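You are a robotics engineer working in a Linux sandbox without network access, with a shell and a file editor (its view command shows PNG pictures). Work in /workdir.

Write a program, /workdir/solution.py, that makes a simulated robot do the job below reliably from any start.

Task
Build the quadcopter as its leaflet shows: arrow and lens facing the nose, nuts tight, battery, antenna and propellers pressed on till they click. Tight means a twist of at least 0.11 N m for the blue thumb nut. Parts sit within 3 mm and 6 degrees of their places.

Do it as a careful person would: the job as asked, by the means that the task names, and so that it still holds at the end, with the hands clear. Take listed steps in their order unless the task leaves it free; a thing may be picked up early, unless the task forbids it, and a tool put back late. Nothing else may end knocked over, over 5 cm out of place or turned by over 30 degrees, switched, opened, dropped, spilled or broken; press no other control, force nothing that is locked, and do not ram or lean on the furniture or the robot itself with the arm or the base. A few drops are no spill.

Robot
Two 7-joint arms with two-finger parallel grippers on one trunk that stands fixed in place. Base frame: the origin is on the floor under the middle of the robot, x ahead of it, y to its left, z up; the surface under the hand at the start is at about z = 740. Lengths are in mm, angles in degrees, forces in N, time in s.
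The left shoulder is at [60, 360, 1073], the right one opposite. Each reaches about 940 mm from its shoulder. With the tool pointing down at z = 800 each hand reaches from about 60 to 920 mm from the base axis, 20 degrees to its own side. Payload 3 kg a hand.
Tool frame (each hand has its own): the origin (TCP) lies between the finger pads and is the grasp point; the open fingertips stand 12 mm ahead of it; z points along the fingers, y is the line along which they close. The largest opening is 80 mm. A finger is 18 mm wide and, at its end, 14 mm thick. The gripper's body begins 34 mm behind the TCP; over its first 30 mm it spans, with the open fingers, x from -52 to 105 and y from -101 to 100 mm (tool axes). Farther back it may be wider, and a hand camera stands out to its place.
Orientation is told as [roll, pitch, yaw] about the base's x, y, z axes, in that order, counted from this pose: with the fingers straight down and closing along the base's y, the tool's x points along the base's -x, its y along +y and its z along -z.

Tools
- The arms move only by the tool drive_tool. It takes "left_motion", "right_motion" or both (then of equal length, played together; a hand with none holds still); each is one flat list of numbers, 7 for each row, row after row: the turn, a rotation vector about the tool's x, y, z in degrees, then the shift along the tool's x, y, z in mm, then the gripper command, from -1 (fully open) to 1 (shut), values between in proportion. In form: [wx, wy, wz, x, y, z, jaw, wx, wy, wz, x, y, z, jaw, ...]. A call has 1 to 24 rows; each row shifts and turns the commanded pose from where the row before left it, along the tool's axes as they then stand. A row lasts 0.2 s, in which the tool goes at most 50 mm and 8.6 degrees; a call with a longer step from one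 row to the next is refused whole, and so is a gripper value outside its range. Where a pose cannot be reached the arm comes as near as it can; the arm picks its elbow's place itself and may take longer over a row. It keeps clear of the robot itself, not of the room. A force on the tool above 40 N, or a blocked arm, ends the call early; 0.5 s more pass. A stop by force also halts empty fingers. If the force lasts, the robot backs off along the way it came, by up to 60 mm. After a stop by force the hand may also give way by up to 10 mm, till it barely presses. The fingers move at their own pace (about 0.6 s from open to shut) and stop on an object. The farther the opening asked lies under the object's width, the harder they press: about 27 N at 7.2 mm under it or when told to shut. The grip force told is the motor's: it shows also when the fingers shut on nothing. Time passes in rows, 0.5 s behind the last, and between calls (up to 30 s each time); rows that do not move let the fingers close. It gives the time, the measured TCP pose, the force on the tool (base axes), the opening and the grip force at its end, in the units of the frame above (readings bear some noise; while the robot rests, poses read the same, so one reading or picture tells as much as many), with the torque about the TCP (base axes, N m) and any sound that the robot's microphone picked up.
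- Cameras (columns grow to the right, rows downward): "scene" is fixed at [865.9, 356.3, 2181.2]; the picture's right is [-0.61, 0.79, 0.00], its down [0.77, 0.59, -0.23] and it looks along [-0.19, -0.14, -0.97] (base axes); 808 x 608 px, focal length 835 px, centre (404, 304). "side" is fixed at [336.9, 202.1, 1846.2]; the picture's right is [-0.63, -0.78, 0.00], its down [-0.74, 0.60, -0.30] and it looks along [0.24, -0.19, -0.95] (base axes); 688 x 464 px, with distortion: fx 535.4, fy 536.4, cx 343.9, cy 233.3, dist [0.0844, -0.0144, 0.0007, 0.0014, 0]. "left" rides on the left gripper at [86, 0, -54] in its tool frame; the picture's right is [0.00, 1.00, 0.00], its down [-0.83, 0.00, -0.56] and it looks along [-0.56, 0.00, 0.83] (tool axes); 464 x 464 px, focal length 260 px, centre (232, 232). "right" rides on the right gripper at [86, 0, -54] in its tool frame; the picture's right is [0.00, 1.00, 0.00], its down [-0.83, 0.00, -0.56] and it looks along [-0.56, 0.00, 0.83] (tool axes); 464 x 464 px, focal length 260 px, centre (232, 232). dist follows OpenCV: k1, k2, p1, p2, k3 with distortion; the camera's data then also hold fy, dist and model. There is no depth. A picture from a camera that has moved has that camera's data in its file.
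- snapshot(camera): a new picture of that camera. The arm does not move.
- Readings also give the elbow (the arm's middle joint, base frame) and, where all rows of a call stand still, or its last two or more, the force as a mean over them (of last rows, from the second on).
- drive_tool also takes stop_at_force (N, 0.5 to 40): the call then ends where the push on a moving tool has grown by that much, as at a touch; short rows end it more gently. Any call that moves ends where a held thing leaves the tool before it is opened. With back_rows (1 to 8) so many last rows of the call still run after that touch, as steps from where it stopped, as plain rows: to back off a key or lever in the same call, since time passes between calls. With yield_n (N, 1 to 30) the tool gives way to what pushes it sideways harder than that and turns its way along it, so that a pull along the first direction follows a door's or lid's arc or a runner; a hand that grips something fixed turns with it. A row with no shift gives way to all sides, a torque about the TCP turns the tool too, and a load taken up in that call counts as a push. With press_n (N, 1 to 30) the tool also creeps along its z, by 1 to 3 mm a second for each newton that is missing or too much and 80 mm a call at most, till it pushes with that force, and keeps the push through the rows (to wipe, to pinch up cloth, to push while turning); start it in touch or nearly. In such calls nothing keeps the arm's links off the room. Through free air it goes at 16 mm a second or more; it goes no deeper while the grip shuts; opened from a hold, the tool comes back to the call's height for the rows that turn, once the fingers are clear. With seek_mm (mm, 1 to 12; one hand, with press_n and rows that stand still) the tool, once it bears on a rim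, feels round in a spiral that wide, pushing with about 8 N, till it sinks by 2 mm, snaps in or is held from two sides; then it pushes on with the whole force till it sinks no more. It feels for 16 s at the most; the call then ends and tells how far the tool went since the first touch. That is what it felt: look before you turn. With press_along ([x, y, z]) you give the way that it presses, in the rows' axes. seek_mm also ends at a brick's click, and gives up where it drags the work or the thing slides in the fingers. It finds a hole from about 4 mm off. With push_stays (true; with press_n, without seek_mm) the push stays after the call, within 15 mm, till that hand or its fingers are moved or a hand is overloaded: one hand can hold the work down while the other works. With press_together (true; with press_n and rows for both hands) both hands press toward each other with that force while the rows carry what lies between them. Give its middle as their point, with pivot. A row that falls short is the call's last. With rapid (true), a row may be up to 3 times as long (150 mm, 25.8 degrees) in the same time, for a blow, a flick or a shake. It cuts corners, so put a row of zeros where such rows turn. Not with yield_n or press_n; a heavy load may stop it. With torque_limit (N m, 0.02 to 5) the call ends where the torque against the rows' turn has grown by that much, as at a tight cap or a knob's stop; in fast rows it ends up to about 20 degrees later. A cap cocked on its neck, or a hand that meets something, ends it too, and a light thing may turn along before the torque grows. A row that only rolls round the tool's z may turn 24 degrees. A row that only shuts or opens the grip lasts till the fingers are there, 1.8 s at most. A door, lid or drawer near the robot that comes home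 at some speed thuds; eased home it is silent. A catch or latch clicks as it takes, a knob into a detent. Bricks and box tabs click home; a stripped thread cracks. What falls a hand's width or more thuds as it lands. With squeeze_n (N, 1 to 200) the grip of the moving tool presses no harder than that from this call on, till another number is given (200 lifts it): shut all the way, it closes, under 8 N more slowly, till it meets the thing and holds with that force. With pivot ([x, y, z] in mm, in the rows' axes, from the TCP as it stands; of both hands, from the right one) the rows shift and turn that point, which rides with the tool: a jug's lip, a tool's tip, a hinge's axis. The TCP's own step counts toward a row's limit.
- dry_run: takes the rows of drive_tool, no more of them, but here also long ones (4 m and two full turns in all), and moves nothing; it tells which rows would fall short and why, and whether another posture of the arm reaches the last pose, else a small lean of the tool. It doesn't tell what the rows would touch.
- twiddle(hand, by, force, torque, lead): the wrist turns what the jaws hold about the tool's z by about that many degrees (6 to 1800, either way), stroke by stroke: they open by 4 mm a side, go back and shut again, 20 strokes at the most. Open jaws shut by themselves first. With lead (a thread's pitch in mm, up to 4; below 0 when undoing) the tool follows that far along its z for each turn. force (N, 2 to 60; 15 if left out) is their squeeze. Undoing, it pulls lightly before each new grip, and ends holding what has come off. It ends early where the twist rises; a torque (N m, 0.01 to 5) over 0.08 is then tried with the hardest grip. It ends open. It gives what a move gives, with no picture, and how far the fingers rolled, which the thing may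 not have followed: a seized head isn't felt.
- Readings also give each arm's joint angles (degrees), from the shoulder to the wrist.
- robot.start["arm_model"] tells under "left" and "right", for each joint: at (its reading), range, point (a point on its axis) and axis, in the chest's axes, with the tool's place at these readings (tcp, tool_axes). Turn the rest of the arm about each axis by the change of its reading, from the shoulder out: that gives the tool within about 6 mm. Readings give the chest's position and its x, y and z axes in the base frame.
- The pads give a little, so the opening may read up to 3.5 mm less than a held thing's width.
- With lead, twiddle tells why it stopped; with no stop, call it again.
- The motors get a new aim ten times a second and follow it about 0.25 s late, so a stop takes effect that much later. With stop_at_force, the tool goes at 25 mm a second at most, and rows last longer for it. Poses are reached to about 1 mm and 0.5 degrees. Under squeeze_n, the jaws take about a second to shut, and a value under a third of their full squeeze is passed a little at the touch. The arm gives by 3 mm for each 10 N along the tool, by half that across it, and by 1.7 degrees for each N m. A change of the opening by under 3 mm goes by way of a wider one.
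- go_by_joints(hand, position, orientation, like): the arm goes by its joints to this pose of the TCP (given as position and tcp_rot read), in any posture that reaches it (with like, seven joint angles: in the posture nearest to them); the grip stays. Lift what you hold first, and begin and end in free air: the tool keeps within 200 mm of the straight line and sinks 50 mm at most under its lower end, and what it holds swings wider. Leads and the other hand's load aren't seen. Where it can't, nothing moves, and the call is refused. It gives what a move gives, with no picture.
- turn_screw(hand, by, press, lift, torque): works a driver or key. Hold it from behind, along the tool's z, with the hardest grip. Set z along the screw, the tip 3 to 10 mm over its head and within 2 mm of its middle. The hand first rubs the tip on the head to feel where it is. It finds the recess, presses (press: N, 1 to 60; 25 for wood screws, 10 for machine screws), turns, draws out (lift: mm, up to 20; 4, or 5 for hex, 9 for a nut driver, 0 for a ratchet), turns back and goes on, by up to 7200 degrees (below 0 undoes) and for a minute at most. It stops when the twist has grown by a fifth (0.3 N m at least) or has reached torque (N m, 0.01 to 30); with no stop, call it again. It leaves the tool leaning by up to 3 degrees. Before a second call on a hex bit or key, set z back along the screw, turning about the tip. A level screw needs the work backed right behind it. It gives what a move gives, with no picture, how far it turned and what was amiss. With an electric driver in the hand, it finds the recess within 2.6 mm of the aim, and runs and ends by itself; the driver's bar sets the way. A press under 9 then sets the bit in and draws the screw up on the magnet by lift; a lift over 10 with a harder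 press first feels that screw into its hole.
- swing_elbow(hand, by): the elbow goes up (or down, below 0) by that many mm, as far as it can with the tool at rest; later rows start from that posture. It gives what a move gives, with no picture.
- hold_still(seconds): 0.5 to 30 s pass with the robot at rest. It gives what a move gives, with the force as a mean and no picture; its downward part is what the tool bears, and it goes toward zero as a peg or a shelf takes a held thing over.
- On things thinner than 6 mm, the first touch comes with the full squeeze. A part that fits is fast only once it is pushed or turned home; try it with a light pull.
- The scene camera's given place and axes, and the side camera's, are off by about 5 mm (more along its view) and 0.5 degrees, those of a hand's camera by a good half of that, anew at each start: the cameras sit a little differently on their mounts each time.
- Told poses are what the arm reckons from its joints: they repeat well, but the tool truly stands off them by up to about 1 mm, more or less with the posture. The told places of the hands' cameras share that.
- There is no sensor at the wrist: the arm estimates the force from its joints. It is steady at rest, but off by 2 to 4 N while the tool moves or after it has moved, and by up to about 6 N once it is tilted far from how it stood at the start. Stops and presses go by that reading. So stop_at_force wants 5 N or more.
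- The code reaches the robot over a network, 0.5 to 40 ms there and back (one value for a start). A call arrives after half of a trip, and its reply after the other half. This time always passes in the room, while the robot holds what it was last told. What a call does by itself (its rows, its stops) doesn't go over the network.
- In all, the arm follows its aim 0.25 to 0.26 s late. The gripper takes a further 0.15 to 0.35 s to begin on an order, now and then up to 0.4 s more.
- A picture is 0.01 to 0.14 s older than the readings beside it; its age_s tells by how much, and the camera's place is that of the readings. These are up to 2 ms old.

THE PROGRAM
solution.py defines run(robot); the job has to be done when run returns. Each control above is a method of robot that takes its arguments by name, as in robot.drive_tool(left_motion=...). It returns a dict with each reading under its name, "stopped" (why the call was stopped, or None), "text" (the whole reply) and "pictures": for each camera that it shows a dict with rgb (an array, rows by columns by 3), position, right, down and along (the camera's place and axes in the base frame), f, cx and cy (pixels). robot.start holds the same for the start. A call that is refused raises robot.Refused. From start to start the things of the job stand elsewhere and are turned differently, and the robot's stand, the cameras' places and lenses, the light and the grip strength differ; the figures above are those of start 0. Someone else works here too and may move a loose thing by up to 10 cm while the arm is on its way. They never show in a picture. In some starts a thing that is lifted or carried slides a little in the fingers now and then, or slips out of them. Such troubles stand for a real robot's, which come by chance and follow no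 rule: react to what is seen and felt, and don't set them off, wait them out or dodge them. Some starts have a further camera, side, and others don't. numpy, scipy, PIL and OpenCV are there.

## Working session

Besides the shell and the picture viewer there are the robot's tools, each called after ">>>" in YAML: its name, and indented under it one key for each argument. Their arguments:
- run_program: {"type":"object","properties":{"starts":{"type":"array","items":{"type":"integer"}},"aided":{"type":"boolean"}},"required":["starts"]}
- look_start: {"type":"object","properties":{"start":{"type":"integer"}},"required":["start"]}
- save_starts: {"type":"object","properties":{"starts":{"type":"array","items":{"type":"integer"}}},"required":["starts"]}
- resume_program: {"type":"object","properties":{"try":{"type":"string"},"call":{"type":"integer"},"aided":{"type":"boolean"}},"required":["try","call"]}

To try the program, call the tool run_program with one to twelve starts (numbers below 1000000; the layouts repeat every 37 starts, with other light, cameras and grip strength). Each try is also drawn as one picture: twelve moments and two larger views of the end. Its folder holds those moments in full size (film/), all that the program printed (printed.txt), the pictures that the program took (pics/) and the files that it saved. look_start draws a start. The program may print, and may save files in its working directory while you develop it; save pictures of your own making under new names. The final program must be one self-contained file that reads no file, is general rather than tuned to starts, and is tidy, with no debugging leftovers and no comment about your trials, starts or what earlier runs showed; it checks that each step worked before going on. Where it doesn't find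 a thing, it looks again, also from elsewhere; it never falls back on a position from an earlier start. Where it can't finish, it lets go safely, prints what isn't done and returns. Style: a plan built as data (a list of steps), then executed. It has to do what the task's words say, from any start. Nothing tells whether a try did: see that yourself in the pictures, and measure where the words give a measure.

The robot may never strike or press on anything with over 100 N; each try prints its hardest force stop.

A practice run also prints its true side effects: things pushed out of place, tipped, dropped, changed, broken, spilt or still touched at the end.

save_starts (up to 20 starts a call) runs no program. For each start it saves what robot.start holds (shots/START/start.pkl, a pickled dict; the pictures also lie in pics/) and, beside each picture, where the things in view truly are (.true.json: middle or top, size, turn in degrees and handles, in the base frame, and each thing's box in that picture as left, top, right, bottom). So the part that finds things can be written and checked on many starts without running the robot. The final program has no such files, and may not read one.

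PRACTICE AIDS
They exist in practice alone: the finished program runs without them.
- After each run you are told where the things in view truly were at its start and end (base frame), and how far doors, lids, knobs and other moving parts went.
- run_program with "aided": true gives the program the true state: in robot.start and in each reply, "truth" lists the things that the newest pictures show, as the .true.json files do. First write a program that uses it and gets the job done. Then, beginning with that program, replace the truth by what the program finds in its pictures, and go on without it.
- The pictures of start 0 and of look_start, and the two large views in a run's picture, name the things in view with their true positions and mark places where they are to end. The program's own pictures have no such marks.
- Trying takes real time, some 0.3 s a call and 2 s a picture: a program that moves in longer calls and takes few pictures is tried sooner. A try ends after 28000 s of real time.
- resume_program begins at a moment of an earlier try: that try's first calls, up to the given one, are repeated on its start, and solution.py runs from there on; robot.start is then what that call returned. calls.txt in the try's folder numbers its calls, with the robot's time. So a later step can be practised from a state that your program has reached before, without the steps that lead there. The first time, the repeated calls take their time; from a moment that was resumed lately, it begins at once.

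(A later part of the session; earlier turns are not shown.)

```bash
cd /workdir; cat src/c_vision.py src/d_search.py
```

```text
# ---------------------------------------------------------------- pictures and the fitting of shapes to them

def told_pose(picture):
    T = np.eye(4)
    T[:3] = np.array([picture[k] for k in ('right', 'down', 'along', 'position')], float).T
    return pose(T[:3, 3], rotvec(T))


class Camera:
    """A hand's camera: its nominal pose on the tool, the error of that, and the gains that undo its colour cast."""

    def __init__(self, nominal):
        self.nominal, self.error, self.gains = nominal, np.eye(4), np.ones(3)


class View:
    """A picture taken with the tool at tcp; `hidden` lists the (shape, pose) of what hides things in it."""

    def __init__(self, picture, camera, tcp, hidden=()):
        self.camera, self.tcp, self.hidden = camera, tcp, list(hidden)
        self.focal = np.array([picture['f'], picture.get('fy', picture['f'])], float)
        self.centre = np.array([picture['cx'], picture['cy']], float) - 0.5
        self.image = np.asarray(picture['rgb'], np.float32)
        self.smooth = cv2.GaussianBlur(self.image, (0, 0), 0.6)
        self.size = np.array(self.image.shape[1::-1])
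        self.tints = None

    def mask(self):
        """1 where the picture is not hidden by the hand or what it holds."""
        mask = np.ones(self.size[::-1], np.uint8)
        for shape, T in self.hidden:
            for corners in shape.corners:
                outline = np.clip(self.project(apply(T, corners)), -2000, 2000).round().astype(np.int32)
                cv2.fillConvexPoly(mask, cv2.convexHull(outline), 0)
        return cv2.erode(mask, np.ones((13, 13), np.uint8), borderValue=0).astype(np.float32)

    def clear(self, points):
        return sample(self.mask, self.project(points))

    @property
    def T(self):
        return self.tcp @ self.camera.nominal @ self.camera.error

    @property
    def eye(self):
        return self.T[:3, 3]

    def project(self, points):
        local = (points - self.eye) @ self.T[:3, :3]
        return local[..., :2] / np.maximum(local[..., 2:], 1e-3) * self.focal + self.centre

    def rays(self, pixels):
        xy = (np.asarray(pixels, float) - self.centre) / self.focal
        return unit(np.concatenate([xy, np.ones_like(xy[..., :1])], -1) @ self.T[:3, :3].T)

    def at_height(self, pixels, z):
        rays = self.rays(pixels)
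        return self.eye + rays * (z - self.eye[2]) / np.minimum(rays[..., 2:], -1e-3)

    def contains(self, pixels, margin=2):
        return ((pixels > margin) & (pixels < self.size - 1 - margin)).all(-1)

    def pixel_size(self, point):
        return max((point - self.eye) @ self.T[:3, 2], 20.0) / self.focal[0]

    def colours(self, pixels):
        return sample(self.smooth, pixels)


def sample(image, pixels):
    """The image's values at fractional pixels, in an array of any shape."""
    maps = np.clip(pixels, -1e4, 1e4).astype(np.float32).reshape(-1, 2)
    count = len(maps)
    maps = np.vstack([maps, np.zeros((1024 - count % 1024, 2), np.float32)]).reshape(-1, 1024, 2)
    values = cv2.remap(image, maps, None, cv2.INTER_LINEAR, borderMode=cv2.BORDER_REPLICATE)
    return values.reshape(-1, *image.shape[2:])[:count].reshape(pixels.shape[:-1] + image.shape[2:])


def trace(things, eye, rays):
    """For the thing that each ray meets first: its distance, its colour without and with glare, and its index."""
    depth = np.full(len(rays), np.inf)
    colour = np.tile(np.array(MAT, float), (len(rays), 2, 1))
    owner = np.full(len(rays), -1)
    for index, (shape, T) in enumerate(things):
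        d, which, normal = shape.cast(apply(inv(T), eye), rays @ T[:3, :3])
        hit = d < depth
        depth[hit], owner[hit] = d[hit], index
        own, up = shape.colours[which[hit]], (normal[hit] @ T[2, :3])[:, None]
        colour[hit, 0] = own * (0.66 + 0.34 * up)
        colour[hit, 1] = colour[hit, 0] + (up > 0.9) * np.minimum(own.max(1, keepdims=True), 100)
    return depth, colour, owner


class Outline:
    """The edge points of a shape at pose T that a view shows, and the colour step expected across each."""

    def __init__(self, shape, T, view, around=(), limit=700):
        self.view = view
        to_eye = unit(apply(inv(T), view.eye) - shape.points)
        left, right = (shape.left * to_eye).sum(1) > 0, (shape.right * to_eye).sum(1) > 0
        crease = (shape.left * shape.right).sum(1) < 0.5
        seen = shape.lengths * np.linalg.norm(np.cross(to_eye, shape.tangents), axis=1)
        seen *= ((left != right) | (left & crease)) & view.contains(view.project(apply(T, shape.points)), 4)
        spacing = max(seen.sum() / (2 * limit), 1.5 * view.pixel_size(T[:3, 3]))
        chosen = np.flatnonzero(np.diff(np.floor(np.r_[0, np.cumsum(seen)] / spacing)))
        offset = apply(T, shape.points[chosen]) - view.eye
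        rays, distance = unit(offset), np.linalg.norm(offset, axis=1)
        side = unit(np.cross(rays, shape.tangents[chosen] @ T[:3, :3].T)) * 0.9 / view.focal[0]
        things = [(shape, T), *around, *view.hidden]
        depth, colour, owner = (a.reshape(3, len(rays), *a.shape[1:]) for a in
                                trace(things, view.eye, unit(np.vstack([rays + side, rays - side, rays]))))
        step = (colour[0] - colour[1]) / (colour[:2].mean((0, 3))[..., None] + 25)
        covered = (depth[2] < distance - 0.4) | ((owner[:2] > 0) & (depth[:2] < distance - 2)).any(0)
        keep = ~covered & (np.linalg.norm(step[:, 0], axis=1) > 0.2)
        self.chosen, self.step = chosen[keep], unit(step[keep])
        self.points = shape.points[self.chosen]
        self.sides = side[keep] @ T[:3, :3]
        self.tangents = shape.tangents[self.chosen]

    def project(self, T):
        """Pixels of the points at pose T, and the unit normals of their edges in the picture."""
        pixels, ahead, aside = (self.view.project(apply(T, self.points + d))
                                for d in (0, 0.1 * self.tangents, 20 * self.sides))
        normals = unit(ahead - pixels)[:, ::-1] * (1, -1)
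        return pixels, normals * np.sign(((aside - pixels) * normals).sum(1))[:, None]

    def match(self, T, reach):
        """Seeks each edge within `reach` pixels across it: gives the pixels found, the normals and weights."""
        pixels, normals = self.project(T)
        offsets = np.arange(-reach - 1.5, reach + 1.6, 0.5)
        line = pixels[:, None] + offsets[None, :, None] * normals[:, None]
        along = (normals[:, ::-1] * (1, -1))[:, None] * 0.8
        colours = sum(self.view.colours(line + k * along) for k in (-1, 0, 1)) / 3
        slope = ((colours[:, 2:] - colours[:, :-2]) @ self.step.transpose(0, 2, 1)).max(2)
        before, here, after = slope[:, :-2], slope[:, 1:-1], slope[:, 2:]
        strength = here / (colours[:, 2:-2].mean(2) + 25)
        rating = np.sqrt(np.clip(strength, 0, 0.4)) * np.exp(-0.5 * (offsets[2:-2] / reach) ** 2)
        best = np.arange(len(pixels)), (rating * (here >= before) * (here > after)).argmax(1)
        before, here, after, strength = before[best], here[best], after[best], strength[best]
        peak = (here >= before) & (here > after)
        shift = offsets[2:-2][best[1]] + 0.25 * peak * (before - after) / np.minimum(before - 2 * here + after, -1e-6)
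        return pixels + shift[:, None] * normals, normals, peak * np.clip((strength - 0.04) / 0.12, 0, 1)

    def equations(self, T, found, tolerance):
        """Weighted misses of the matched edges in pixels, and their slopes for steps of the shape and of the camera."""
        pixels, normals, weights = found
        camera = inv(self.view.T) @ T
        local = apply(camera, self.points)
        miss = ((pixels - self.view.project(apply(T, self.points))) * normals).sum(1)
        slope = normals * self.view.focal / local[:, 2:]
        slope = np.c_[slope, -(slope * local[:, :2]).sum(1) / local[:, 2]]
        own = slope @ camera[:3, :3]
        slopes = np.c_[own, np.radians(np.cross(self.points, own)), -slope, -np.radians(np.cross(local, slope))]
        weights = np.sqrt(weights * min(1 / 8, 80 / max(len(miss), 1))) / (1 + (miss / tolerance) ** 2) / 0.45
        return miss * weights, slopes * weights[:, None]

    def support(self, T):
        """For each edge point, how well the picture shows an edge right there, from 0 to 1."""
        pixels, _, weights = self.match(T, 2)
        return weights * np.exp(-0.5 * (np.linalg.norm(pixels - self.project(T)[0], axis=1) / 0.9) ** 4)

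    def learn(self, T):
        """Keeps only the edges that the view shows, and moves their points to where it shows them."""
        keep = self.support(T) > 0.5
        distances = np.linalg.norm(apply(T, self.points) - self.view.eye, axis=1, keepdims=True)
        self.points = apply(inv(T), self.view.eye + self.view.rays(self.match(T, 2)[0]) * distances)[keep]
        self.step, self.sides, self.tangents = self.step[keep], self.sides[keep], self.tangents[keep]
        return self

    def refer_to(self, T):
        """Goes over to the axes of pose T."""
        self.points, self.sides, self.tangents = apply(inv(T), self.points), self.sides @ T[:3, :3], self.tangents @ T[:3, :3]

    def in_view(self, view):
        other = copy.copy(self)
        other.view = view
        return other


def levelled(T):
    return flat(*T[:2, 3], TABLE, yaw_of(T))


def offset_of(T):
    return np.r_[T[:3, 3], rotvec(T)]


def align(outlines, T, prior, slack, reach):
    """Moves pose T so that the outlines come to lie on the edges that are found within reach of them."""
    stiffness = 1 / np.array(slack, float)
    matches = [outline.match(T, reach) for outline in outlines]
    for tolerance in (reach, reach / 2, reach / 2):
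        misses, slopes = zip(*[outline.equations(T, found, tolerance) for outline, found in zip(outlines, matches)])
        A = np.vstack([np.vstack(slopes)[:, :6], np.diag(stiffness)])
        b = np.concatenate([*misses, -offset_of(inv(prior) @ T) * stiffness])
        step = np.linalg.solve(A.T @ A, A.T @ b)
        T = T @ pose(step[:3], step[3:])
    return T


def fit(shape, T, views, slack, around=(), reaches=(6, 4, 2.5, 1.5), limit=700, prior=None):
    """The pose at which the shape's edges lie on those in the views, and the share of its edges that is found.

    `slack` tells how far it may be from the prior pose, along and about its own axes."""
    prior = T if prior is None else prior
    drawn = None
    for reach in reaches:
        if drawn is None or np.abs(offset_of(inv(drawn) @ T)).max() > 1.5:
            drawn, outlines = T, [Outline(shape, T, view, around, limit) for view in views]
            outlines = [outline for outline in outlines if len(outline.points) > 5]
        if not outlines:
            return T, 0.0
        T = align(outlines, T, prior, slack, reach)
    return T, float(np.concatenate([outline.support(T) for outline in outlines]).mean())


def calibrate(shape, T, views, around=()):
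    """Fits the pose of a shape that lies on the table together with the error of the camera's mount."""
    stiffness = 1 / np.array([50, 50, 0.02, 0.15, 0.15, 50, 3.5, 3.5, 3.5, 0.4, 0.4, 0.4])
    camera, prior = views[0].camera, levelled(T)
    seen = [fit(shape, T, [view], (5, 5, 3, 0.5, 0.5, 5), around, (12, 9, 6, 4, 2.5, 1.5)) for view in views]
    best = max(score for _, score in seen)
    outlines = [(Outline(shape, own, view, around), own) for (own, score), view in zip(seen, views) if score > 0.7 * best]
    matches = [outline.match(own, 1.5) for outline, own in outlines]
    for tolerance in (20, 10, 5, 2, 1, 0.7, 0.7):
        misses, slopes = zip(*[o.equations(T, found, tolerance) for (o, _), found in zip(outlines, matches)])
        A = np.vstack([*slopes, np.diag(stiffness)])
        b = np.concatenate([*misses, -np.r_[offset_of(inv(prior) @ T), offset_of(camera.error)] * stiffness])
        step = np.linalg.solve(A.T @ A, A.T @ b)
        T, camera.error = T @ pose(step[:3], step[3:6]), camera.error @ pose(step[6:9], step[9:])
    return T, float(np.concatenate([outline.support(T) for outline, _ in outlines]).mean())


# ---------------------------------------------------------------- searching the table by colour

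TINTS = {  # as a camera without colour cast sees them: colour, spread by shade, spread by glare, noise
    'blue mat': (MAT, 0.18, 3, 2.6), 'green mat': ((102, 130, 122), 0.18, 3, 2.6),
    'dark': ((62, 64, 68), 0.3, 22, 5), 'white': ((195, 200, 206), 0.2, 10, 7),
    'red': ((185, 58, 52), 0.2, 25, 9), 'orange': ((211, 120, 61), 0.15, 18, 9), 'yellow': ((190, 165, 80), 0.2, 15, 10),
    'green': ((62, 118, 88), 0.15, 18, 7), 'mint': ((132, 172, 143), 0.15, 12, 6), 'blue': ((62, 105, 175), 0.22, 18, 12),
    'blue in glare': ((130, 190, 245), 0.12, 12, 9)}
TINT_OF = {BLACK: 'dark', CARBON: 'dark', CELL: 'dark', SILVER: 'white', WHITE: 'white', RED: 'red', ORANGE: 'orange',
           YELLOW: 'yellow', GOLD: 'yellow', GREEN: 'green', MINT: 'mint', BLUE: 'blue'}


def grid(xs, ys, z=0.0):
    return np.stack(np.broadcast_arrays(xs[:, None], ys[None, :], z), -1)


def balance(views):
    """Sets the gains of the views' camera so that the mat before the robot has its own colour."""
    points = grid(np.arange(330.0, 650, 8), np.arange(-250.0, 250, 8), TABLE).reshape(-1, 3)
    colours = np.vstack([view.colours(view.project(points))[view.clear(points) > 0.5] for view in views])
    views[0].camera.gains = np.array(MAT) / np.median(colours, 0)


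def tints(view):
    """For each tint, how likely each pixel of the view has it; 'ground' is either mat."""
    if view.tints is None:
        image = view.smooth * view.camera.gains + 1
        chroma = np.log(image[..., ::2] / image[..., 1:2])
        level = image[..., 1]
        ground = sum(np.linalg.norm(chroma - np.log(np.array(c[::2]) / c[1]), axis=2) < 0.045
                     for c, *_ in (TINTS['blue mat'], TINTS['green mat'])) * (level > 45) * view.mask
        usual = np.median(level[ground > 0]) if ground.sum() > 500 else MAT[1]
        ground = (ground * (np.abs(np.log(level / usual)) < 0.45)).astype(np.float32)
        local = (cv2.blur(level * ground, (91, 91)) + 0.03 * usual) / (cv2.blur(ground, (91, 91)) + 0.03)
        image *= (MAT[1] / local)[..., None]
        likely = {}
        for name, (colour, shade, glare, noise) in TINTS.items():
            root = np.linalg.inv(np.linalg.cholesky(np.outer(colour, colour) * shade ** 2 + glare ** 2 + noise ** 2 * np.eye(3)))
            likely[name] = np.exp(-0.5 * (((image - colour) @ root.T) ** 2).sum(2)) * np.linalg.det(root)
        total = sum(likely.values()) + 2e-6
        likely['ground'] = likely.pop('blue mat') + likely.pop('green mat')
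        likely['blue'] += likely.pop('blue in glare')
        view.tints = {name: (value / total).astype(np.float32) for name, value in likely.items()}
    return view.tints


def from_above(shape, cell, margin=0.0):
    """A grid over the shape, with the height of its top (nan beside it) and the solid that is there."""
    xs, ys = (np.arange(np.floor((shape.low[k] - margin) / cell), (shape.high[k] + margin) / cell + 1) * cell for k in (0, 1))
    points, eye = grid(xs, ys), np.array([0, 0, 1e5])
    rays = unit(points.reshape(-1, 3) - eye)
    depth, which, _ = map(np.concatenate, zip(*[shape.cast(eye, some) for some in np.array_split(rays, len(rays) // 4000 + 1)]))
    points[..., 2] = np.where(which >= 0, eye[2] + depth * rays[:, 2], np.nan).reshape(points.shape[:2])
    return points, which.reshape(points.shape[:2])


def pattern(shape):
    """What a shape looks like from above: for each tint some points of its top, and a ring of ground round it."""
    points, which = from_above(shape, 1.0, 10)
    names = np.array([TINT_OF.get(tuple(colour), '') for colour in shape.colours] + [''])[which]
    outside = cv2.distanceTransform((which < 0).astype(np.uint8), cv2.DIST_L2, 5)
    groups = {name: points[cv2.distanceTransform((names == name).astype(np.uint8), cv2.DIST_L2, 5) > 1.9]
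              for name in sorted(set(TINT_OF.values()))}
    groups['ground'] = np.nan_to_num(points[np.abs(outside - 6) < 0.6])
    random = np.random.default_rng(0)
    return {name: random.permutation(group)[:int(2 * len(group) ** 0.45)] for name, group in groups.items() if len(group) > 8}


class Mosaic:
    """The tints of several views laid over a patch of the table, at any height."""
    CELL, RIM = 2.5, 64

    def __init__(self, views, low, high):
        self.views, self.layers = views, {}
        self.xs, self.ys = (np.arange(low[k] - self.RIM * self.CELL, high[k] + self.RIM * self.CELL, self.CELL) for k in (0, 1))

    def layer(self, name, z):
        level = 6 * round(z / 6)
        if level not in self.layers:
            points = grid(self.xs, self.ys, TABLE + level)
            sums, weight = dict.fromkeys(tints(self.views[0]), 0.003), 0.01
            for view in self.views:
                pixels = view.project(points).astype(np.float32)
                share = cv2.remap(view.mask, pixels, None, cv2.INTER_LINEAR)
                share *= 1e11 / ((points - view.eye) ** 2).sum(2) ** 2
                weight = weight + share
                for tint, likely in tints(view).items():
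                    sums[tint] = sums[tint] + share * cv2.remap(likely, pixels, None, cv2.INTER_LINEAR)
            self.layers[level] = {tint: total / weight for tint, total in sums.items()}
        return self.layers[level][name]

    def candidates(self, groups, period, count):
        """The poses on the table at which a pattern agrees best with the tints, and how well, from 0 to 1."""
        span = max(np.linalg.norm(points[:, :2], axis=1).max() for points in groups.values())
        yaws = np.linspace(0, period, int(np.radians(period) * max(span / 5, 4)) + 1, endpoint=False)
        rim, size = self.RIM, (len(self.xs) - 2 * self.RIM, len(self.ys) - 2 * self.RIM)
        best, best_yaw = np.full(size, -9, np.float32), np.zeros(size)
        weights = np.array([len(points) for points in groups.values()]) ** 0.5
        ring = (self.layer('ground', 0) + 1 - self.layer(max(groups.keys() - {'ground'}, key=lambda n: len(groups[n])), 6)) / 2
        for yaw in yaws:
            score = np.zeros(size, np.float32)
            for weight, (name, points) in zip(weights / weights.sum(), groups.items()):
                total = np.zeros(size, np.float32)
                for (i, j), z in zip(np.rint(turned(points[:, :2], yaw) / self.CELL).astype(int) + rim, points[:, 2]):
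                    total += (ring if name == 'ground' else self.layer(name, z))[i:i + size[0], j:j + size[1]]
                score += np.float32(weight) * np.log(total / len(points) + 0.03)
            best_yaw[score > best] = yaw
            best = np.maximum(best, score)
        peaks = np.argwhere(best >= cv2.dilate(best, np.ones((7, 7), np.uint8)))
        peaks = peaks[np.argsort(-best[tuple(peaks.T)])[:count]]
        return [(flat(self.xs[i + rim], self.ys[j + rim], TABLE, best_yaw[i, j]), float(np.exp(best[i, j]))) for i, j in peaks]


# ---------------------------------------------------------------- how high things stand on the table

def stereo(a, b):
    """Points on all but the bare mats, from two views of which b lies to the right of a."""
    across = unit(b.eye - a.eye)
    along = unit(a.T[:3, 2] - across * (a.T[:3, 2] @ across))
    pixels = grid(np.arange(float(a.size[1])), np.arange(-96.0, a.size[0]))[..., 1::-1]
    rays = np.dstack([(pixels - a.centre) / a.focal, np.ones(pixels.shape[:2])]) @ np.array([across, np.cross(along, across), along])
    images = [sample(view.image, view.project(view.eye + 100 * rays)) for view in (a, b)]
    matcher = cv2.StereoSGBM_create(16, 80, 5, P1=300, P2=2400, disp12MaxDiff=1, uniquenessRatio=8, speckleWindowSize=40,
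                                    speckleRange=1, mode=cv2.STEREO_SGBM_MODE_HH)
    shift = matcher.compute(*[np.clip(image * 110 / image.mean(), 0, 255).astype(np.uint8) for image in images]) / 16
    grey = cv2.GaussianBlur(images[0].mean(2), (0, 0), 1)
    sure = (shift > 16) & (cv2.blur(np.abs(np.gradient(grey, axis=1)), (3, 3)) > 0.012 * grey.mean())
    points = a.eye + rays[sure] * (a.focal[0] * np.linalg.norm(b.eye - a.eye) / shift[sure])[:, None]
    return points[(a.clear(points) * b.clear(points) > 0.5) & (sample(tints(a)['ground'], a.project(points)) < 0.5)]


class Relief:
    """A map of heights over the table."""
    CELL, LOW, SIZE = 2.5, np.array([100.0, -850.0]), (440, 680)

    def __init__(self, heights=None):
        self.heights = np.zeros(self.SIZE, np.float32) if heights is None else heights.astype(np.float32)

    def cells(self, points):
        return tuple(np.clip(np.rint((points[..., :2] - self.LOW) / self.CELL).astype(int), 0, np.array(self.SIZE) - 1).T)

    def add(self, points):
        np.maximum.at(self.heights, self.cells(points), points[:, 2] - TABLE)
        return self

    def grown(self, by):
        return Relief(cv2.dilate(self.heights, disc(by)))

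    def distances(self):
        """How far each cell is from the nearest that is not bare."""
        return Relief(cv2.distanceTransform((self.heights == 0).astype(np.uint8), cv2.DIST_L2, 5) * self.CELL)

    def at(self, points):
        return self.heights[self.cells(points)].T


def disc(radius):
    return cv2.getStructuringElement(cv2.MORPH_ELLIPSE, (2 * int(round(radius / Relief.CELL)) + 1,) * 2)


def furniture(pairs, parts):
    """The relief of all that stands on the table but the parts, whose relief is given."""
    views = [view for pair in pairs for view in pair]
    points = np.vstack([stereo(*pair) for pair in pairs])
    near_parts = parts.grown(14)
    points = points[(points[:, 2] > TABLE + 14) & ((near_parts.at(points) == 0) | (points[:, 2] > TABLE + near_parts.at(points) + 25))]
    bare = [cv2.erode(tints(view)['ground'], np.ones((5, 5), np.uint8)) * view.mask for view in views]
    points = points[sum(sample(image, view.project(points)) for image, view in zip(bare, views)) < 0.9]
    tall = Relief().add(points[cKDTree(points).query(points, 12)[0][:, -1] < 9]).heights
    tall = cv2.morphologyEx(tall, cv2.MORPH_CLOSE, disc(14))
    floor = grid(*[Relief.LOW[k] + Relief.CELL * np.arange(Relief.SIZE[k]) for k in (0, 1)], TABLE)
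    free = sum(sample(tints(view)['ground'] * view.mask, view.project(floor)) for view in views) > 0.9
    covered = cv2.morphologyEx((~free & (parts.grown(5).heights == 0)).astype(np.uint8), cv2.MORPH_OPEN, disc(12))
    count, blobs = cv2.connectedComponents((tall > 0).astype(np.uint8))
    based = np.bincount(blobs.ravel(), cv2.dilate(covered, disc(30)).ravel(), count) > 0.3 * np.bincount(blobs.ravel())
    heights = np.maximum(tall * based[blobs], 20 * covered)
    tents = cv2.morphologyEx(cv2.morphologyEx(covered, cv2.MORPH_CLOSE, disc(18)), cv2.MORPH_OPEN, np.ones((52, 52), np.uint8))
    slope = np.zeros(Relief.SIZE[1])
    for row in np.flatnonzero(floor[:, 0, 0] > 450):
        slope = np.minimum(slope + 1.8 * Relief.CELL, 290) * tents[row]
        heights[row] = np.maximum(heights[row], slope)
    heights[np.flatnonzero(cv2.erode(1 - covered, disc(12)).sum(1) > 60)[-1] + 7:] = 320
    return Relief(heights)
```

```bash
cd /workdir; cat exp/dev.py exp/e3.py tmp/rep.py tmp/lib.py tmp/sub.py build.py; ls runs/028_start21 | head -50; cat exp/e7.py
```

```text
import pickle, os, json, time, traceback
np.set_printoptions(suppress=True,precision=2,linewidth=220)
CFG=json.load(open('/workdir/exp/cfg.json'))
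LOG={'calls':0,'t':0,'f':None}
def note(*a):
    def f(x):
        if isinstance(x,(float,np.floating)): return f'{x:.2f}'
        if isinstance(x,tuple): return '('+' '.join(map(f,x))+')'
        return ' '.join(str(x).split())
    if LOG['f'] is None: LOG['f']=open('log.txt','a')
    print(f"[{LOG['calls']} {LOG['t']:.0f}s]",*map(f,a),file=LOG['f'],flush=True)
def sounds(hand):
    return [l for l in hand.reply['text'].split('\n') if not l.startswith(('left','right','chest','time','stopped'))]
class Counted:
    def __init__(s,robot,start): s.r=robot; s.start=start; s.Refused=robot.Refused
    def __getattr__(s,n):
        def call(**k):
            r=getattr(s.r,n)(**k); LOG['calls']+=1; LOG['t']=r.get('time',LOG['t']); return r
        return call
def save(job,name):
    b=job.bench
    st=dict(calls=LOG['calls'],furn=b.furniture.heights,loose=[(p.kind.name+'*'*(p.kind is not p.kind.upright),p.T) for p in b.loose],built=[(n,p.kind.name,p.T) for n,p in b.built.items()],site=job.site,
      hands=[dict(tcp=h.tcp,aim=h.aim,opening=h.opening,width=h.width,force=h.force,reply={k:v for k,v in h.reply.items() if k!='pictures'},in_hand=h.in_hand,grip_width=h.grip_width,outline=h.held and {k:v for k,v in h.grip_outline.__dict__.items() if k!='view'},held=b.loose.index(h.held) if h.held else None,cam=(h.camera.nominal,h.camera.error,h.camera.gains)) for h in job.hands],start=job.hands[0].robot.start)
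    st['start']={k:({c:{kk:vv for kk,vv in p.items() if kk!='rgb'} for c,p in v.items()} if k=='pictures' else v) for k,v in st['start'].items()}
    pickle.dump(st,open(f'state_{LOG["calls"]}.pkl','wb')); note('SAVED',name)
def load(robot,path):
    st=pickle.load(open(path,'rb')); LOG['calls']=st['calls']
    job=Job(Counted(robot,st['start'])); b=job.bench
    b.furniture=Relief(st['furn']); b.loose=[Part(KINDS[k[:-1]].toppled[0] if '*' in k else KINDS[k],T) for k,T in st['loose']]; b.built={n:Part(KINDS[k],pose(T[:3,3],rotvec(T))) for n,k,T in st['built']}; job.site=st['site']
    for s in PLAN:
        if s.base and s.name in b.built:
            p=b.built[s.name]; p.base=b.built[s.base]; p.seat=min((s.seat@t for t in p.kind.twins),key=lambda S:abs(yaw_of(inv(p.base.T@S)@p.T)))
    job.surveys=1
    for h,d in zip(job.hands,st['hands']):
        h.camera.nominal,h.camera.error,h.camera.gains=d.pop('cam'); i=d.pop('held'); o=d.pop('outline',None); h.grip_outline=Outline.__new__(Outline); h.grip_outline.__dict__.update(o or {}); h.__dict__.update(d); h.held=None if i is None else b.loose[i]
    return job
_look=Hand.look
def _rec(self):
    v=_look(self)
    pickle.dump(dict(call=LOG['calls'],h=self.name,img=v.image.astype(np.uint8),f=v.focal,c=v.centre,tcp=v.tcp,w=self.width,cam=(self.camera.nominal,self.camera.error,self.camera.gains),
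        held=self.held and (self.held.kind.name,self.in_hand)),open('views.pkl','ab'))
    return v
Hand.look=_rec
def brief(hand):
    return ' | '.join(l for l in hand.reply['text'].split('\n') if not l.startswith(('left_','right_','chest','time')))
def tru(robot,cam,*names):
    r=robot.snapshot(camera=cam); t=r.get('truth') or []
    t=t['things'] if isinstance(t,dict) else t
    return [(x['name'],x.get('centre'),x.get('yaw')) for x in t if any(n in x['name'] for n in names)]
def allowed(hand):
    return [l for l in hand.reply['text'].split('\n') if 'allow' in l]


class DevJob(Job):
    def attempt(self,action,*a):
        note('STEP',*([a[0].action,a[0].name] if a else ['withdraw']))
        ok=Job.attempt(self,action,*a)
        if a and a[0].action=='explore': note([(p.kind.name,p.T[:2,3].round()) for p in self.bench.loose],[offset_of(h.camera.error) for h in self.hands])
        save(self,a[0].name if a else 'end'); return ok
def run(robot):
    cfg=json.load(open('/workdir/exp/cfg.json'))
    if 'state' in cfg: job=load(robot,'/workdir/runs/'+cfg['state']); job.__class__=DevJob
    else: job=DevJob(Counted(robot,robot.start))
    try:
        plan=PLAN[cfg.get('first',0):cfg.get('last',99)+1]
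        if cfg.get('nopark'):
            for s in plan: job.attempt(getattr(job,s.action),s)
        else:
            left=job.execute(plan); print('LEFT' if left else 'DONE',[s.name for s in left][:1]); note('LEFT' if left else 'DONE',[s.name for s in left][:1])
    except Exception: note(traceback.format_exc()); print(traceback.format_exc()[-400:]); save(job,'error')
import sys,glob,re
for d in sorted(glob.glob(f'/workdir/runs/{sys.argv[1]}_start*'),key=lambda d:int(d.split('start')[1])):
    if len(sys.argv)>2 and d.split('start')[1] not in sys.argv[2:]: continue
    print('==',d.split('/')[-1]); step=''; low=0; L=open(d+'/log.txt').read().splitlines()
    for l in L:
        w=l.split('] ',1)[1] if '] ' in l else l
        if w.startswith('STEP'): step=w[5:]; low=0
        if w.startswith('lower'): low+=1
        if w.startswith(('SETBACK','SLID','DONE','LEFT','Traceback')) or (w.startswith('lower') and low>1): print('  ',l.split(']')[0]+']',step,'|',w[-230:] if w.startswith('Trace') else w[:150])
import glob
for f in sorted(glob.glob('/workdir/src/*.py')): exec(compile(open(f).read(),f,'exec'))
exec(open('/workdir/tmp/common.py').read())
def overlay(view,items,box=None,scale=2,around=()):
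    im=cv2.resize(np.clip(view.image,0,255).astype(np.uint8),None,fx=scale,fy=scale,interpolation=cv2.INTER_CUBIC)
    for shape,T in items:
        o=Outline(shape,T,view,around)
        if not len(o.points): continue
        px=o.project(T)[0]; s=o.support(T)
        for p,q in zip(px,s): cv2.circle(im,tuple(np.round(((p+0.5)*scale-0.5)*16).astype(int).tolist()),10,(0,255,0) if q>0.5 else (255,0,255),-1,cv2.LINE_AA,4)
    if box is not None:
        c,h=box; im=cv2.getRectSubPix(im,(2*h,2*h),tuple(map(float,(np.array(c)+0.5)*scale)))
    return im
np.set_printoptions(suppress=True,precision=2,linewidth=200)
def fingers(tcp,w): return [(FINGER,tcp@flat(0,0,0,a)@pose((0,w/2,0))) for a in (0,180)]
def dbviews(run):
    cams={}; out=[]
    for d in loaddb(run):
        if 'R' not in d: continue
        tcp=np.eye(4); tcp[:3,:3]=d['R']; tcp[:3,3]=d['p']
        cam=cams.setdefault(d['h'],Camera(inv(tcp)@told_pose(d['cam'])))
        v=View(d['cam'],cam,tcp,fingers(tcp,d['w'])); v.name=d['name']; v.h=d['h']; out.append(v)
    return out
def fakecal(vs,s):
    "calibrate survey cameras on true part poses"
    tr=[(k,T) for k,T in truth(s) if k in ('frame','red arm','canopy','battery','orange propeller','silver arm')]
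    shp={'frame':Shape(frame_solids()),'red arm':Shape(arm_solids(RED)),'silver arm':Shape(arm_solids(SILVER)),'canopy':Shape(canopy_solids()),'battery':Shape(battery_solids()),'orange propeller':Shape(propeller_solids(ORANGE,1))}
    for h in ('left','right'):
        V=[v for v in vs if v.h==h]; L=[]
        for v in V:
            for k,T in tr:
                if v.clear(T[None,:3,3])[0]<0.5: continue
                own,sc=fit(shp[k],T,[v],(8,8,0.3,0.3,0.3,3),reaches=(6,4,2,1.5),limit=150)
                if sc>0.5: o=Outline(shp[k],own,v,limit=150); L.append((o,o.match(own,1.5),T))
        cam=V[0].camera; st=1/np.array([3.5]*3+[.4]*3)
        for tol in (10,5,2,1.5,1.5):
            m,J=zip(*[o.equations(T,f,tol) for o,f,T in L]); A=np.vstack([np.vstack(J)[:,6:],np.diag(st)]); b=np.concatenate([*m,-offset_of(cam.error)*st])
            d=np.linalg.solve(A.T@A,A.T@b); cam.error=cam.error@pose(d[:3],d[3:])
        print(h,offset_of(cam.error))
def recviews(run):
    out={}; f=open(glob.glob(f'/workdir/runs/{run}*/views.pkl')[0],'rb')
    while True:
        try: d=pickle.load(f)
        except EOFError: return out
        cam=Camera(d['cam'][0]); cam.error,cam.gains=d['cam'][1:]
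        v=View(dict(rgb=d['img'],f=d['f'][0],cx=d['c'][0]+.5,cy=d['c'][1]+.5),cam,d['tcp'],fingers(d['tcp'],d['w'])); v.d=d; v.h=d['h']; out[d['call']]=v
def recstate(run,call):
    st=pickle.load(open(glob.glob(f'/workdir/runs/{run}*/state_{call}.pkl')[0],'rb')); return st
def show(ims,cols,path='/workdir/tmp/sheet.png'):
    ims=list(ims)
    while len(ims)%cols: ims.append(np.zeros_like(ims[0]))
    cv2.imwrite(path,np.vstack([np.hstack(ims[i:i+cols]) for i in range(0,len(ims),cols)])[...,::-1])
def note(*a):
    if globals().get('LOUD'): print(*a)
def sub(f,*pairs):
    f='/workdir/'+f; s=open(f).read()
    for a,b in zip(pairs[::2],pairs[1::2]):
        assert a in s,(f,a)
        s=s.replace(a,b)
    open(f,'w').write(s)
def between(f,a,b,new):
    f='/workdir/'+f; s=open(f).read(); i=s.index(a); j=s.index(b,i) if b else len(s)
    open(f,'w').write(s[:i]+new+s[j:])
"""build.py [extra files...]: concatenates src/*.py (+ extras) into solution.py"""
import glob,sys
files=sorted(glob.glob('/workdir/src/*.py'))+sys.argv[1:]
open('/workdir/solution.py','w').write(''.join(open(f).read() for f in files))
print('built',len(files),'files')
calls.txt
film
film.png
log.txt
pics
printed.txt
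solution.py
state_103.pkl
state_124.pkl
state_162.pkl
state_201.pkl
state_2125.pkl
state_2127.pkl
state_240.pkl
state_265.pkl
state_327.pkl
state_352.pkl
state_411.pkl
state_483.pkl
state_64.pkl
state_82.pkl
state_921.pkl
state_934.pkl
views.pkl
def run(robot):
    job=load(robot,'/workdir/runs/024_start0/state_435.pkl')
    hand=job.hands[1]; robot=hand.robot; nut=job.bench.built['rear nut']
    def tr(): return [(t[1],t[2]) for t in tru(robot,'right','nut','frame') if t[1][0]<500]
    yaw = hand.bearing(nut.T[:3, 3]) - 45 * hand.side + 130
    grip = tool(*nut.T[:2, 3], nut.T[2, 3] + 18.6, yaw)
    hand.opening=27; hand.go(raised(grip,25)); hand.go(grip,step=4); grip=shifted(grip,(grip-hand.tcp)[:3,3]); hand.go(grip)
    note(tr())
    for shut,lims in ((0,(0.06,0.08,0.10,0.12,0.14,0.16,0.18)),(1,(0.18,0.2,0.22,0.24,0.26,0.28,0.30,0.32))):
        for lim in lims:
            res=[]
            for start in (130,40,-50):
                hand.set_jaws(27); hand.go(grip@flat(0,0,0,130-start))
                if shut: hand.set_jaws(0)
                y0=hand.spin(hand.tcp); hand.roll(88,step=4.1,torque_limit=lim); res.append((round(y0-hand.spin(hand.tcp)),bool(hand.reply['stopped'])))
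            note(shut,lim,res,tr() if shut else '')
```

```bash
cd /workdir; for s in 6 14 16 25 21; do echo == $s; grep -E "loaded|turned" runs/028_start$s/log.txt | head -14; done
```

```text
== 6
[470 702s] loaded [-0.01 -0.03 0.11 0.02 -0. -0. ] [ -0.37 -0.39 19.36 -0.37 0.69 180. ] [-3.2 -1.6 5. ] 17.70
[472 708s] turned 0.67 [ -0. -0.41 18.16 -0.07 -0.33 -59.9 ] [0.1 0.3 2.4] []
[483 725s] loaded [ 0. 0.02 0.22 0. 0.02 -0. ] [ -0.45 -0.02 20.64 0.05 0.04 -178.41] [-2.4 -1.8 6. ] 17.70
[485 731s] turned 1.37 [ -0.13 -0.26 18.74 0.09 -0.11 -58.41] [-0.9 0.2 1.2] []
[496 748s] loaded [ 0. -0.04 -0.24 0.03 0.02 -0. ] [ 0.14 0.63 20.55 0.29 0.23 -179.63] [-2.3 -1.5 5.3] 17.40
[498 754s] turned 1.17 [ -0.18 -0.13 18.85 -0.18 -0.18 -59.43] [-0.2 0.1 -0.3] []
[513 780s] loaded [ 0.03 -0.05 0.1 0.02 0.04 0. ] [ -0.17 -0.13 20.22 0.11 0.07 -129.61] [-3. -0.4 2.6] 17.70
[515 786s] turned 1.17 [-0.64 0.18 18.52 -0.05 -0.03 -9.81] [-0.1 0.3 0.1] []
[530 810s] loaded [-0. -0.03 0.12 -0. 0.02 -0. ] [ 0.28 0.47 20. 0.09 0.25 -48.21] [-3.7 -2.4 5.6] 17.40
[532 816s] turned 0.77 [-0.12 0.55 18.7 0.05 0.21 71.79] [-1.5 0.2 0.1] []
[547 838s] loaded [ 0.04 -0.04 -0.18 0.04 0.04 0. ] [ 0.35 0.19 20.42 -0.13 0.16 36.34] [-2.3 -1.2 6.2] 17.40
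[549 844s] turned 1.27 [ 0.03 -0.5 18.62 -0.16 0.36 156.74] [-2.4 -0.3 1.7] []
[564 870s] loaded [ 0.1 -0.01 -0.24 0.06 0.03 -0. ] [-0.12 0.28 19.99 -0.51 -0.02 85.5 ] [-4.5 -1.3 6.8] 17.40
[566 877s] turned 1.57 [ -0.24 -0.01 17.89 0.36 -0.44 -154.3 ] [-1.5 -1.1 3. ] []
== 14
[429 651s] loaded [-0. 0.05 0.05 -0.04 0.03 0. ] [ -0.24 0.06 20.08 0.2 0.34 -163.53] [-1.7 0.2 4.8] 17.20
[431 657s] turned 0.07 [ 0.08 0.09 19.48 0.28 -0.03 -43.03] [-0.7 -0.8 3.4] []
[442 674s] loaded [-0.02 0.05 -0.2 -0.02 0.01 0. ] [ 0.78 0.14 20.41 -0.28 0.24 -162.89] [-0.6 0.1 6.4] 17.20
[444 680s] turned 1.17 [ 1.31 1.04 18.71 0.34 -0.04 -42.89] [0.2 3.2 3.5] []
[459 704s] loaded [-0.02 0.03 -0.06 -0.01 0. -0. ] [ -0.32 -0.4 20.54 0.11 -0.23 -154.03] [-0.7 -0.4 5.1] 17.20
[461 710s] turned 1.07 [ -0.08 -0.93 18.94 0.08 -0.38 -34.13] [2.9 1.6 3.9] []
[472 727s] loaded [-0.02 0.05 -0.09 -0.04 0.01 -0. ] [ -0.1 -0.4 20.18 0.09 0.27 -153.16] [-0.2 1.1 5.7] 17.70
[474 733s] turned 0.77 [ 0. -0.31 18.88 0.15 -0.12 -32.86] [ 0.9 1.3 -0.5] []
[489 756s] loaded [-0.04 -0.01 -0.21 -0.03 -0.03 -0. ] [ -0.3 0.4 19.54 0.21 -0.11 -65.62] [-1. -0.8 5.2] 17.70
[491 762s] turned 0.47 [-0.08 0.58 18.54 -0.01 -0.11 54.38] [-0.4 1.3 4.7] []
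== 16
[452 726s] loaded [ 0.05 -0.08 0.31 0.02 0.05 0. ] [ 0.4 -0.17 20.44 0.1 -0.04 -145.4 ] [0. 0.3 6.2] 17.80
[454 732s] turned 0.87 [ 0.03 -0.69 19.04 -0.06 -0.15 -25.4 ] [1.4 0.9 0.9] []
[465 749s] loaded [-0.01 -0.02 -0. -0. 0.01 -0. ] [ -0.08 -0.04 20.17 0.39 0.69 -179.23] [0.6 1. 7.3] 17.80
[467 755s] turned 1.57 [ 0.01 0.02 18.07 0.2 0.01 -58.94] [0.7 0.5 0.1] []
[478 772s] loaded [ 0.08 -0.11 0.07 0.06 0.07 -0. ] [ -0.03 0.08 20.14 -0.15 -0.02 -145.39] [ 1.6 -0.5 6.8] 17.80
[480 778s] turned 1.57 [ -0.45 -0.32 18.04 -0.09 0.13 -25.39] [ 3.7 -1.5 2.7] []
== 25
[402 638s] loaded [-0.02 0.02 0.01 -0.01 0.01 0. ] [ -0.18 -0.06 20.1 0.14 0.06 -145.13] [-1. -1.1 4.9] 17.60
[404 644s] turned 0.27 [ 0.22 -0.11 19.3 0.29 -0.06 -25.23] [0.4 0.4 2.9] []
[415 662s] loaded [-0. 0. -0.27 -0. 0.01 0. ] [ -0.08 -0.05 20.16 0.22 0.04 -145.04] [-0.8 -1. 4.3] 17.70
[417 668s] turned 0.97 [ -0.13 -0.54 18.66 0.22 -0. -24.74] [ 0.8 0.2 -0.3] []
[432 694s] loaded [-0.01 0. -0.01 0.02 -0.02 -0. ] [ 0.65 0.11 20.14 -0.48 0.1 171.49] [ 0.1 -0.6 5.5] 17.60
[434 700s] turned 0.97 [ 0.1 0.19 18.64 0.17 -0.01 -68.41] [-0.3 0. -0.9] []
[445 717s] loaded [ 0.04 -0.04 -0.23 0.02 0.04 0. ] [ -0.17 -0.09 20.17 -0.08 0.1 -130.71] [-0.2 -0.5 4.7] 17.40
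[447 723s] turned 1.37 [ -0.27 -0.81 18.27 0.18 0.3 -10.71] [-0.9 -3.4 -0.3] []
[462 750s] loaded [ 0.07 0.01 -0.09 -0.05 0.03 -0. ] [ 0.26 0.14 19.69 0.04 -0.28 -71.21] [-1.1 -1.3 4.6] 17.60
[464 756s] turned 1.07 [ 0.56 -0.19 18.09 -0.08 0.04 49.09] [ 1. -1.3 -0.3] []
== 21
[491 729s] loaded [-0.01 -0.04 0.31 -0.01 0.01 0. ] [ 0.1 -0.07 20.52 0.27 0.51 -176.7 ] [ 0.7 -2.1 3.2] 17.50
[493 735s] turned 0.27 [ -0.11 -0.43 19.72 0.44 -0.1 -56.2 ] [ 1.7 -2.4 3.4] []
[504 752s] loaded [-0.01 -0.02 0.01 0. 0.01 0. ] [ -0.35 -0.35 19.39 0.13 0.1 -176.26] [-0.5 -2.7 4.1] 17.50
[506 758s] turned 0.87 [ -0.34 -0.91 17.99 0.25 -0.18 -56.06] [ 1.8 -1.8 -1.4] []
[521 782s] loaded [-0.05 -0.02 0.18 0.01 -0.01 -0. ] [ -0.29 -0.99 19.77 0.01 -0.26 -92.08] [ 0.2 -3.3 2.4] 17.50
[523 788s] turned 0.67 [-0.49 -0.11 18.58 -0.14 -0.09 28.32] [-0.3 -1.3 -1.6] []
[538 811s] loaded [ 0.01 -0.03 -0.18 0.03 0.02 0. ] [-0.58 0.19 20.13 0.17 0.43 3.98] [ 1.2 -1.7 1.7] 17.10
[540 817s] turned 0.67 [ -0.44 -0.37 18.93 0.33 0.2 123.98] [ 0.5 0.7 -1.3] []
[555 840s] loaded [ 0. 0.01 -0.17 0.03 -0.04 0. ] [-0.22 0.24 19.77 0.1 0.04 79.53] [ 1.5 -3.9 2.3] 17.50
[557 847s] turned 0.97 [ -0.58 0.24 18.27 -0.19 -0.23 -160.37] [ 1.1 -2. -2.2] []
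[572 870s] loaded [-0.04 -0.07 0.18 0.04 -0.01 0. ] [ -0.4 -0.03 20.45 -0.19 0. 165.76] [ 0.2 -1.6 3. ] 17.50
[574 876s] turned 1.67 [ -0.83 -0.49 18.25 0.22 -0.44 -74.14] [ 3.1 -0.4 -2.9] []
[589 902s] loaded [ 0. -0.04 -0.07 -0.01 0.03 -0. ] [ -0.18 0.11 20.27 0.16 0.31 -155.08] [-0.8 -2.5 2.7] 17.50
[591 908s] turned 1.37 [ -0.7 -0.09 18.37 0.26 0.04 -34.98] [ 1.8 -0.8 -1.4] []
```

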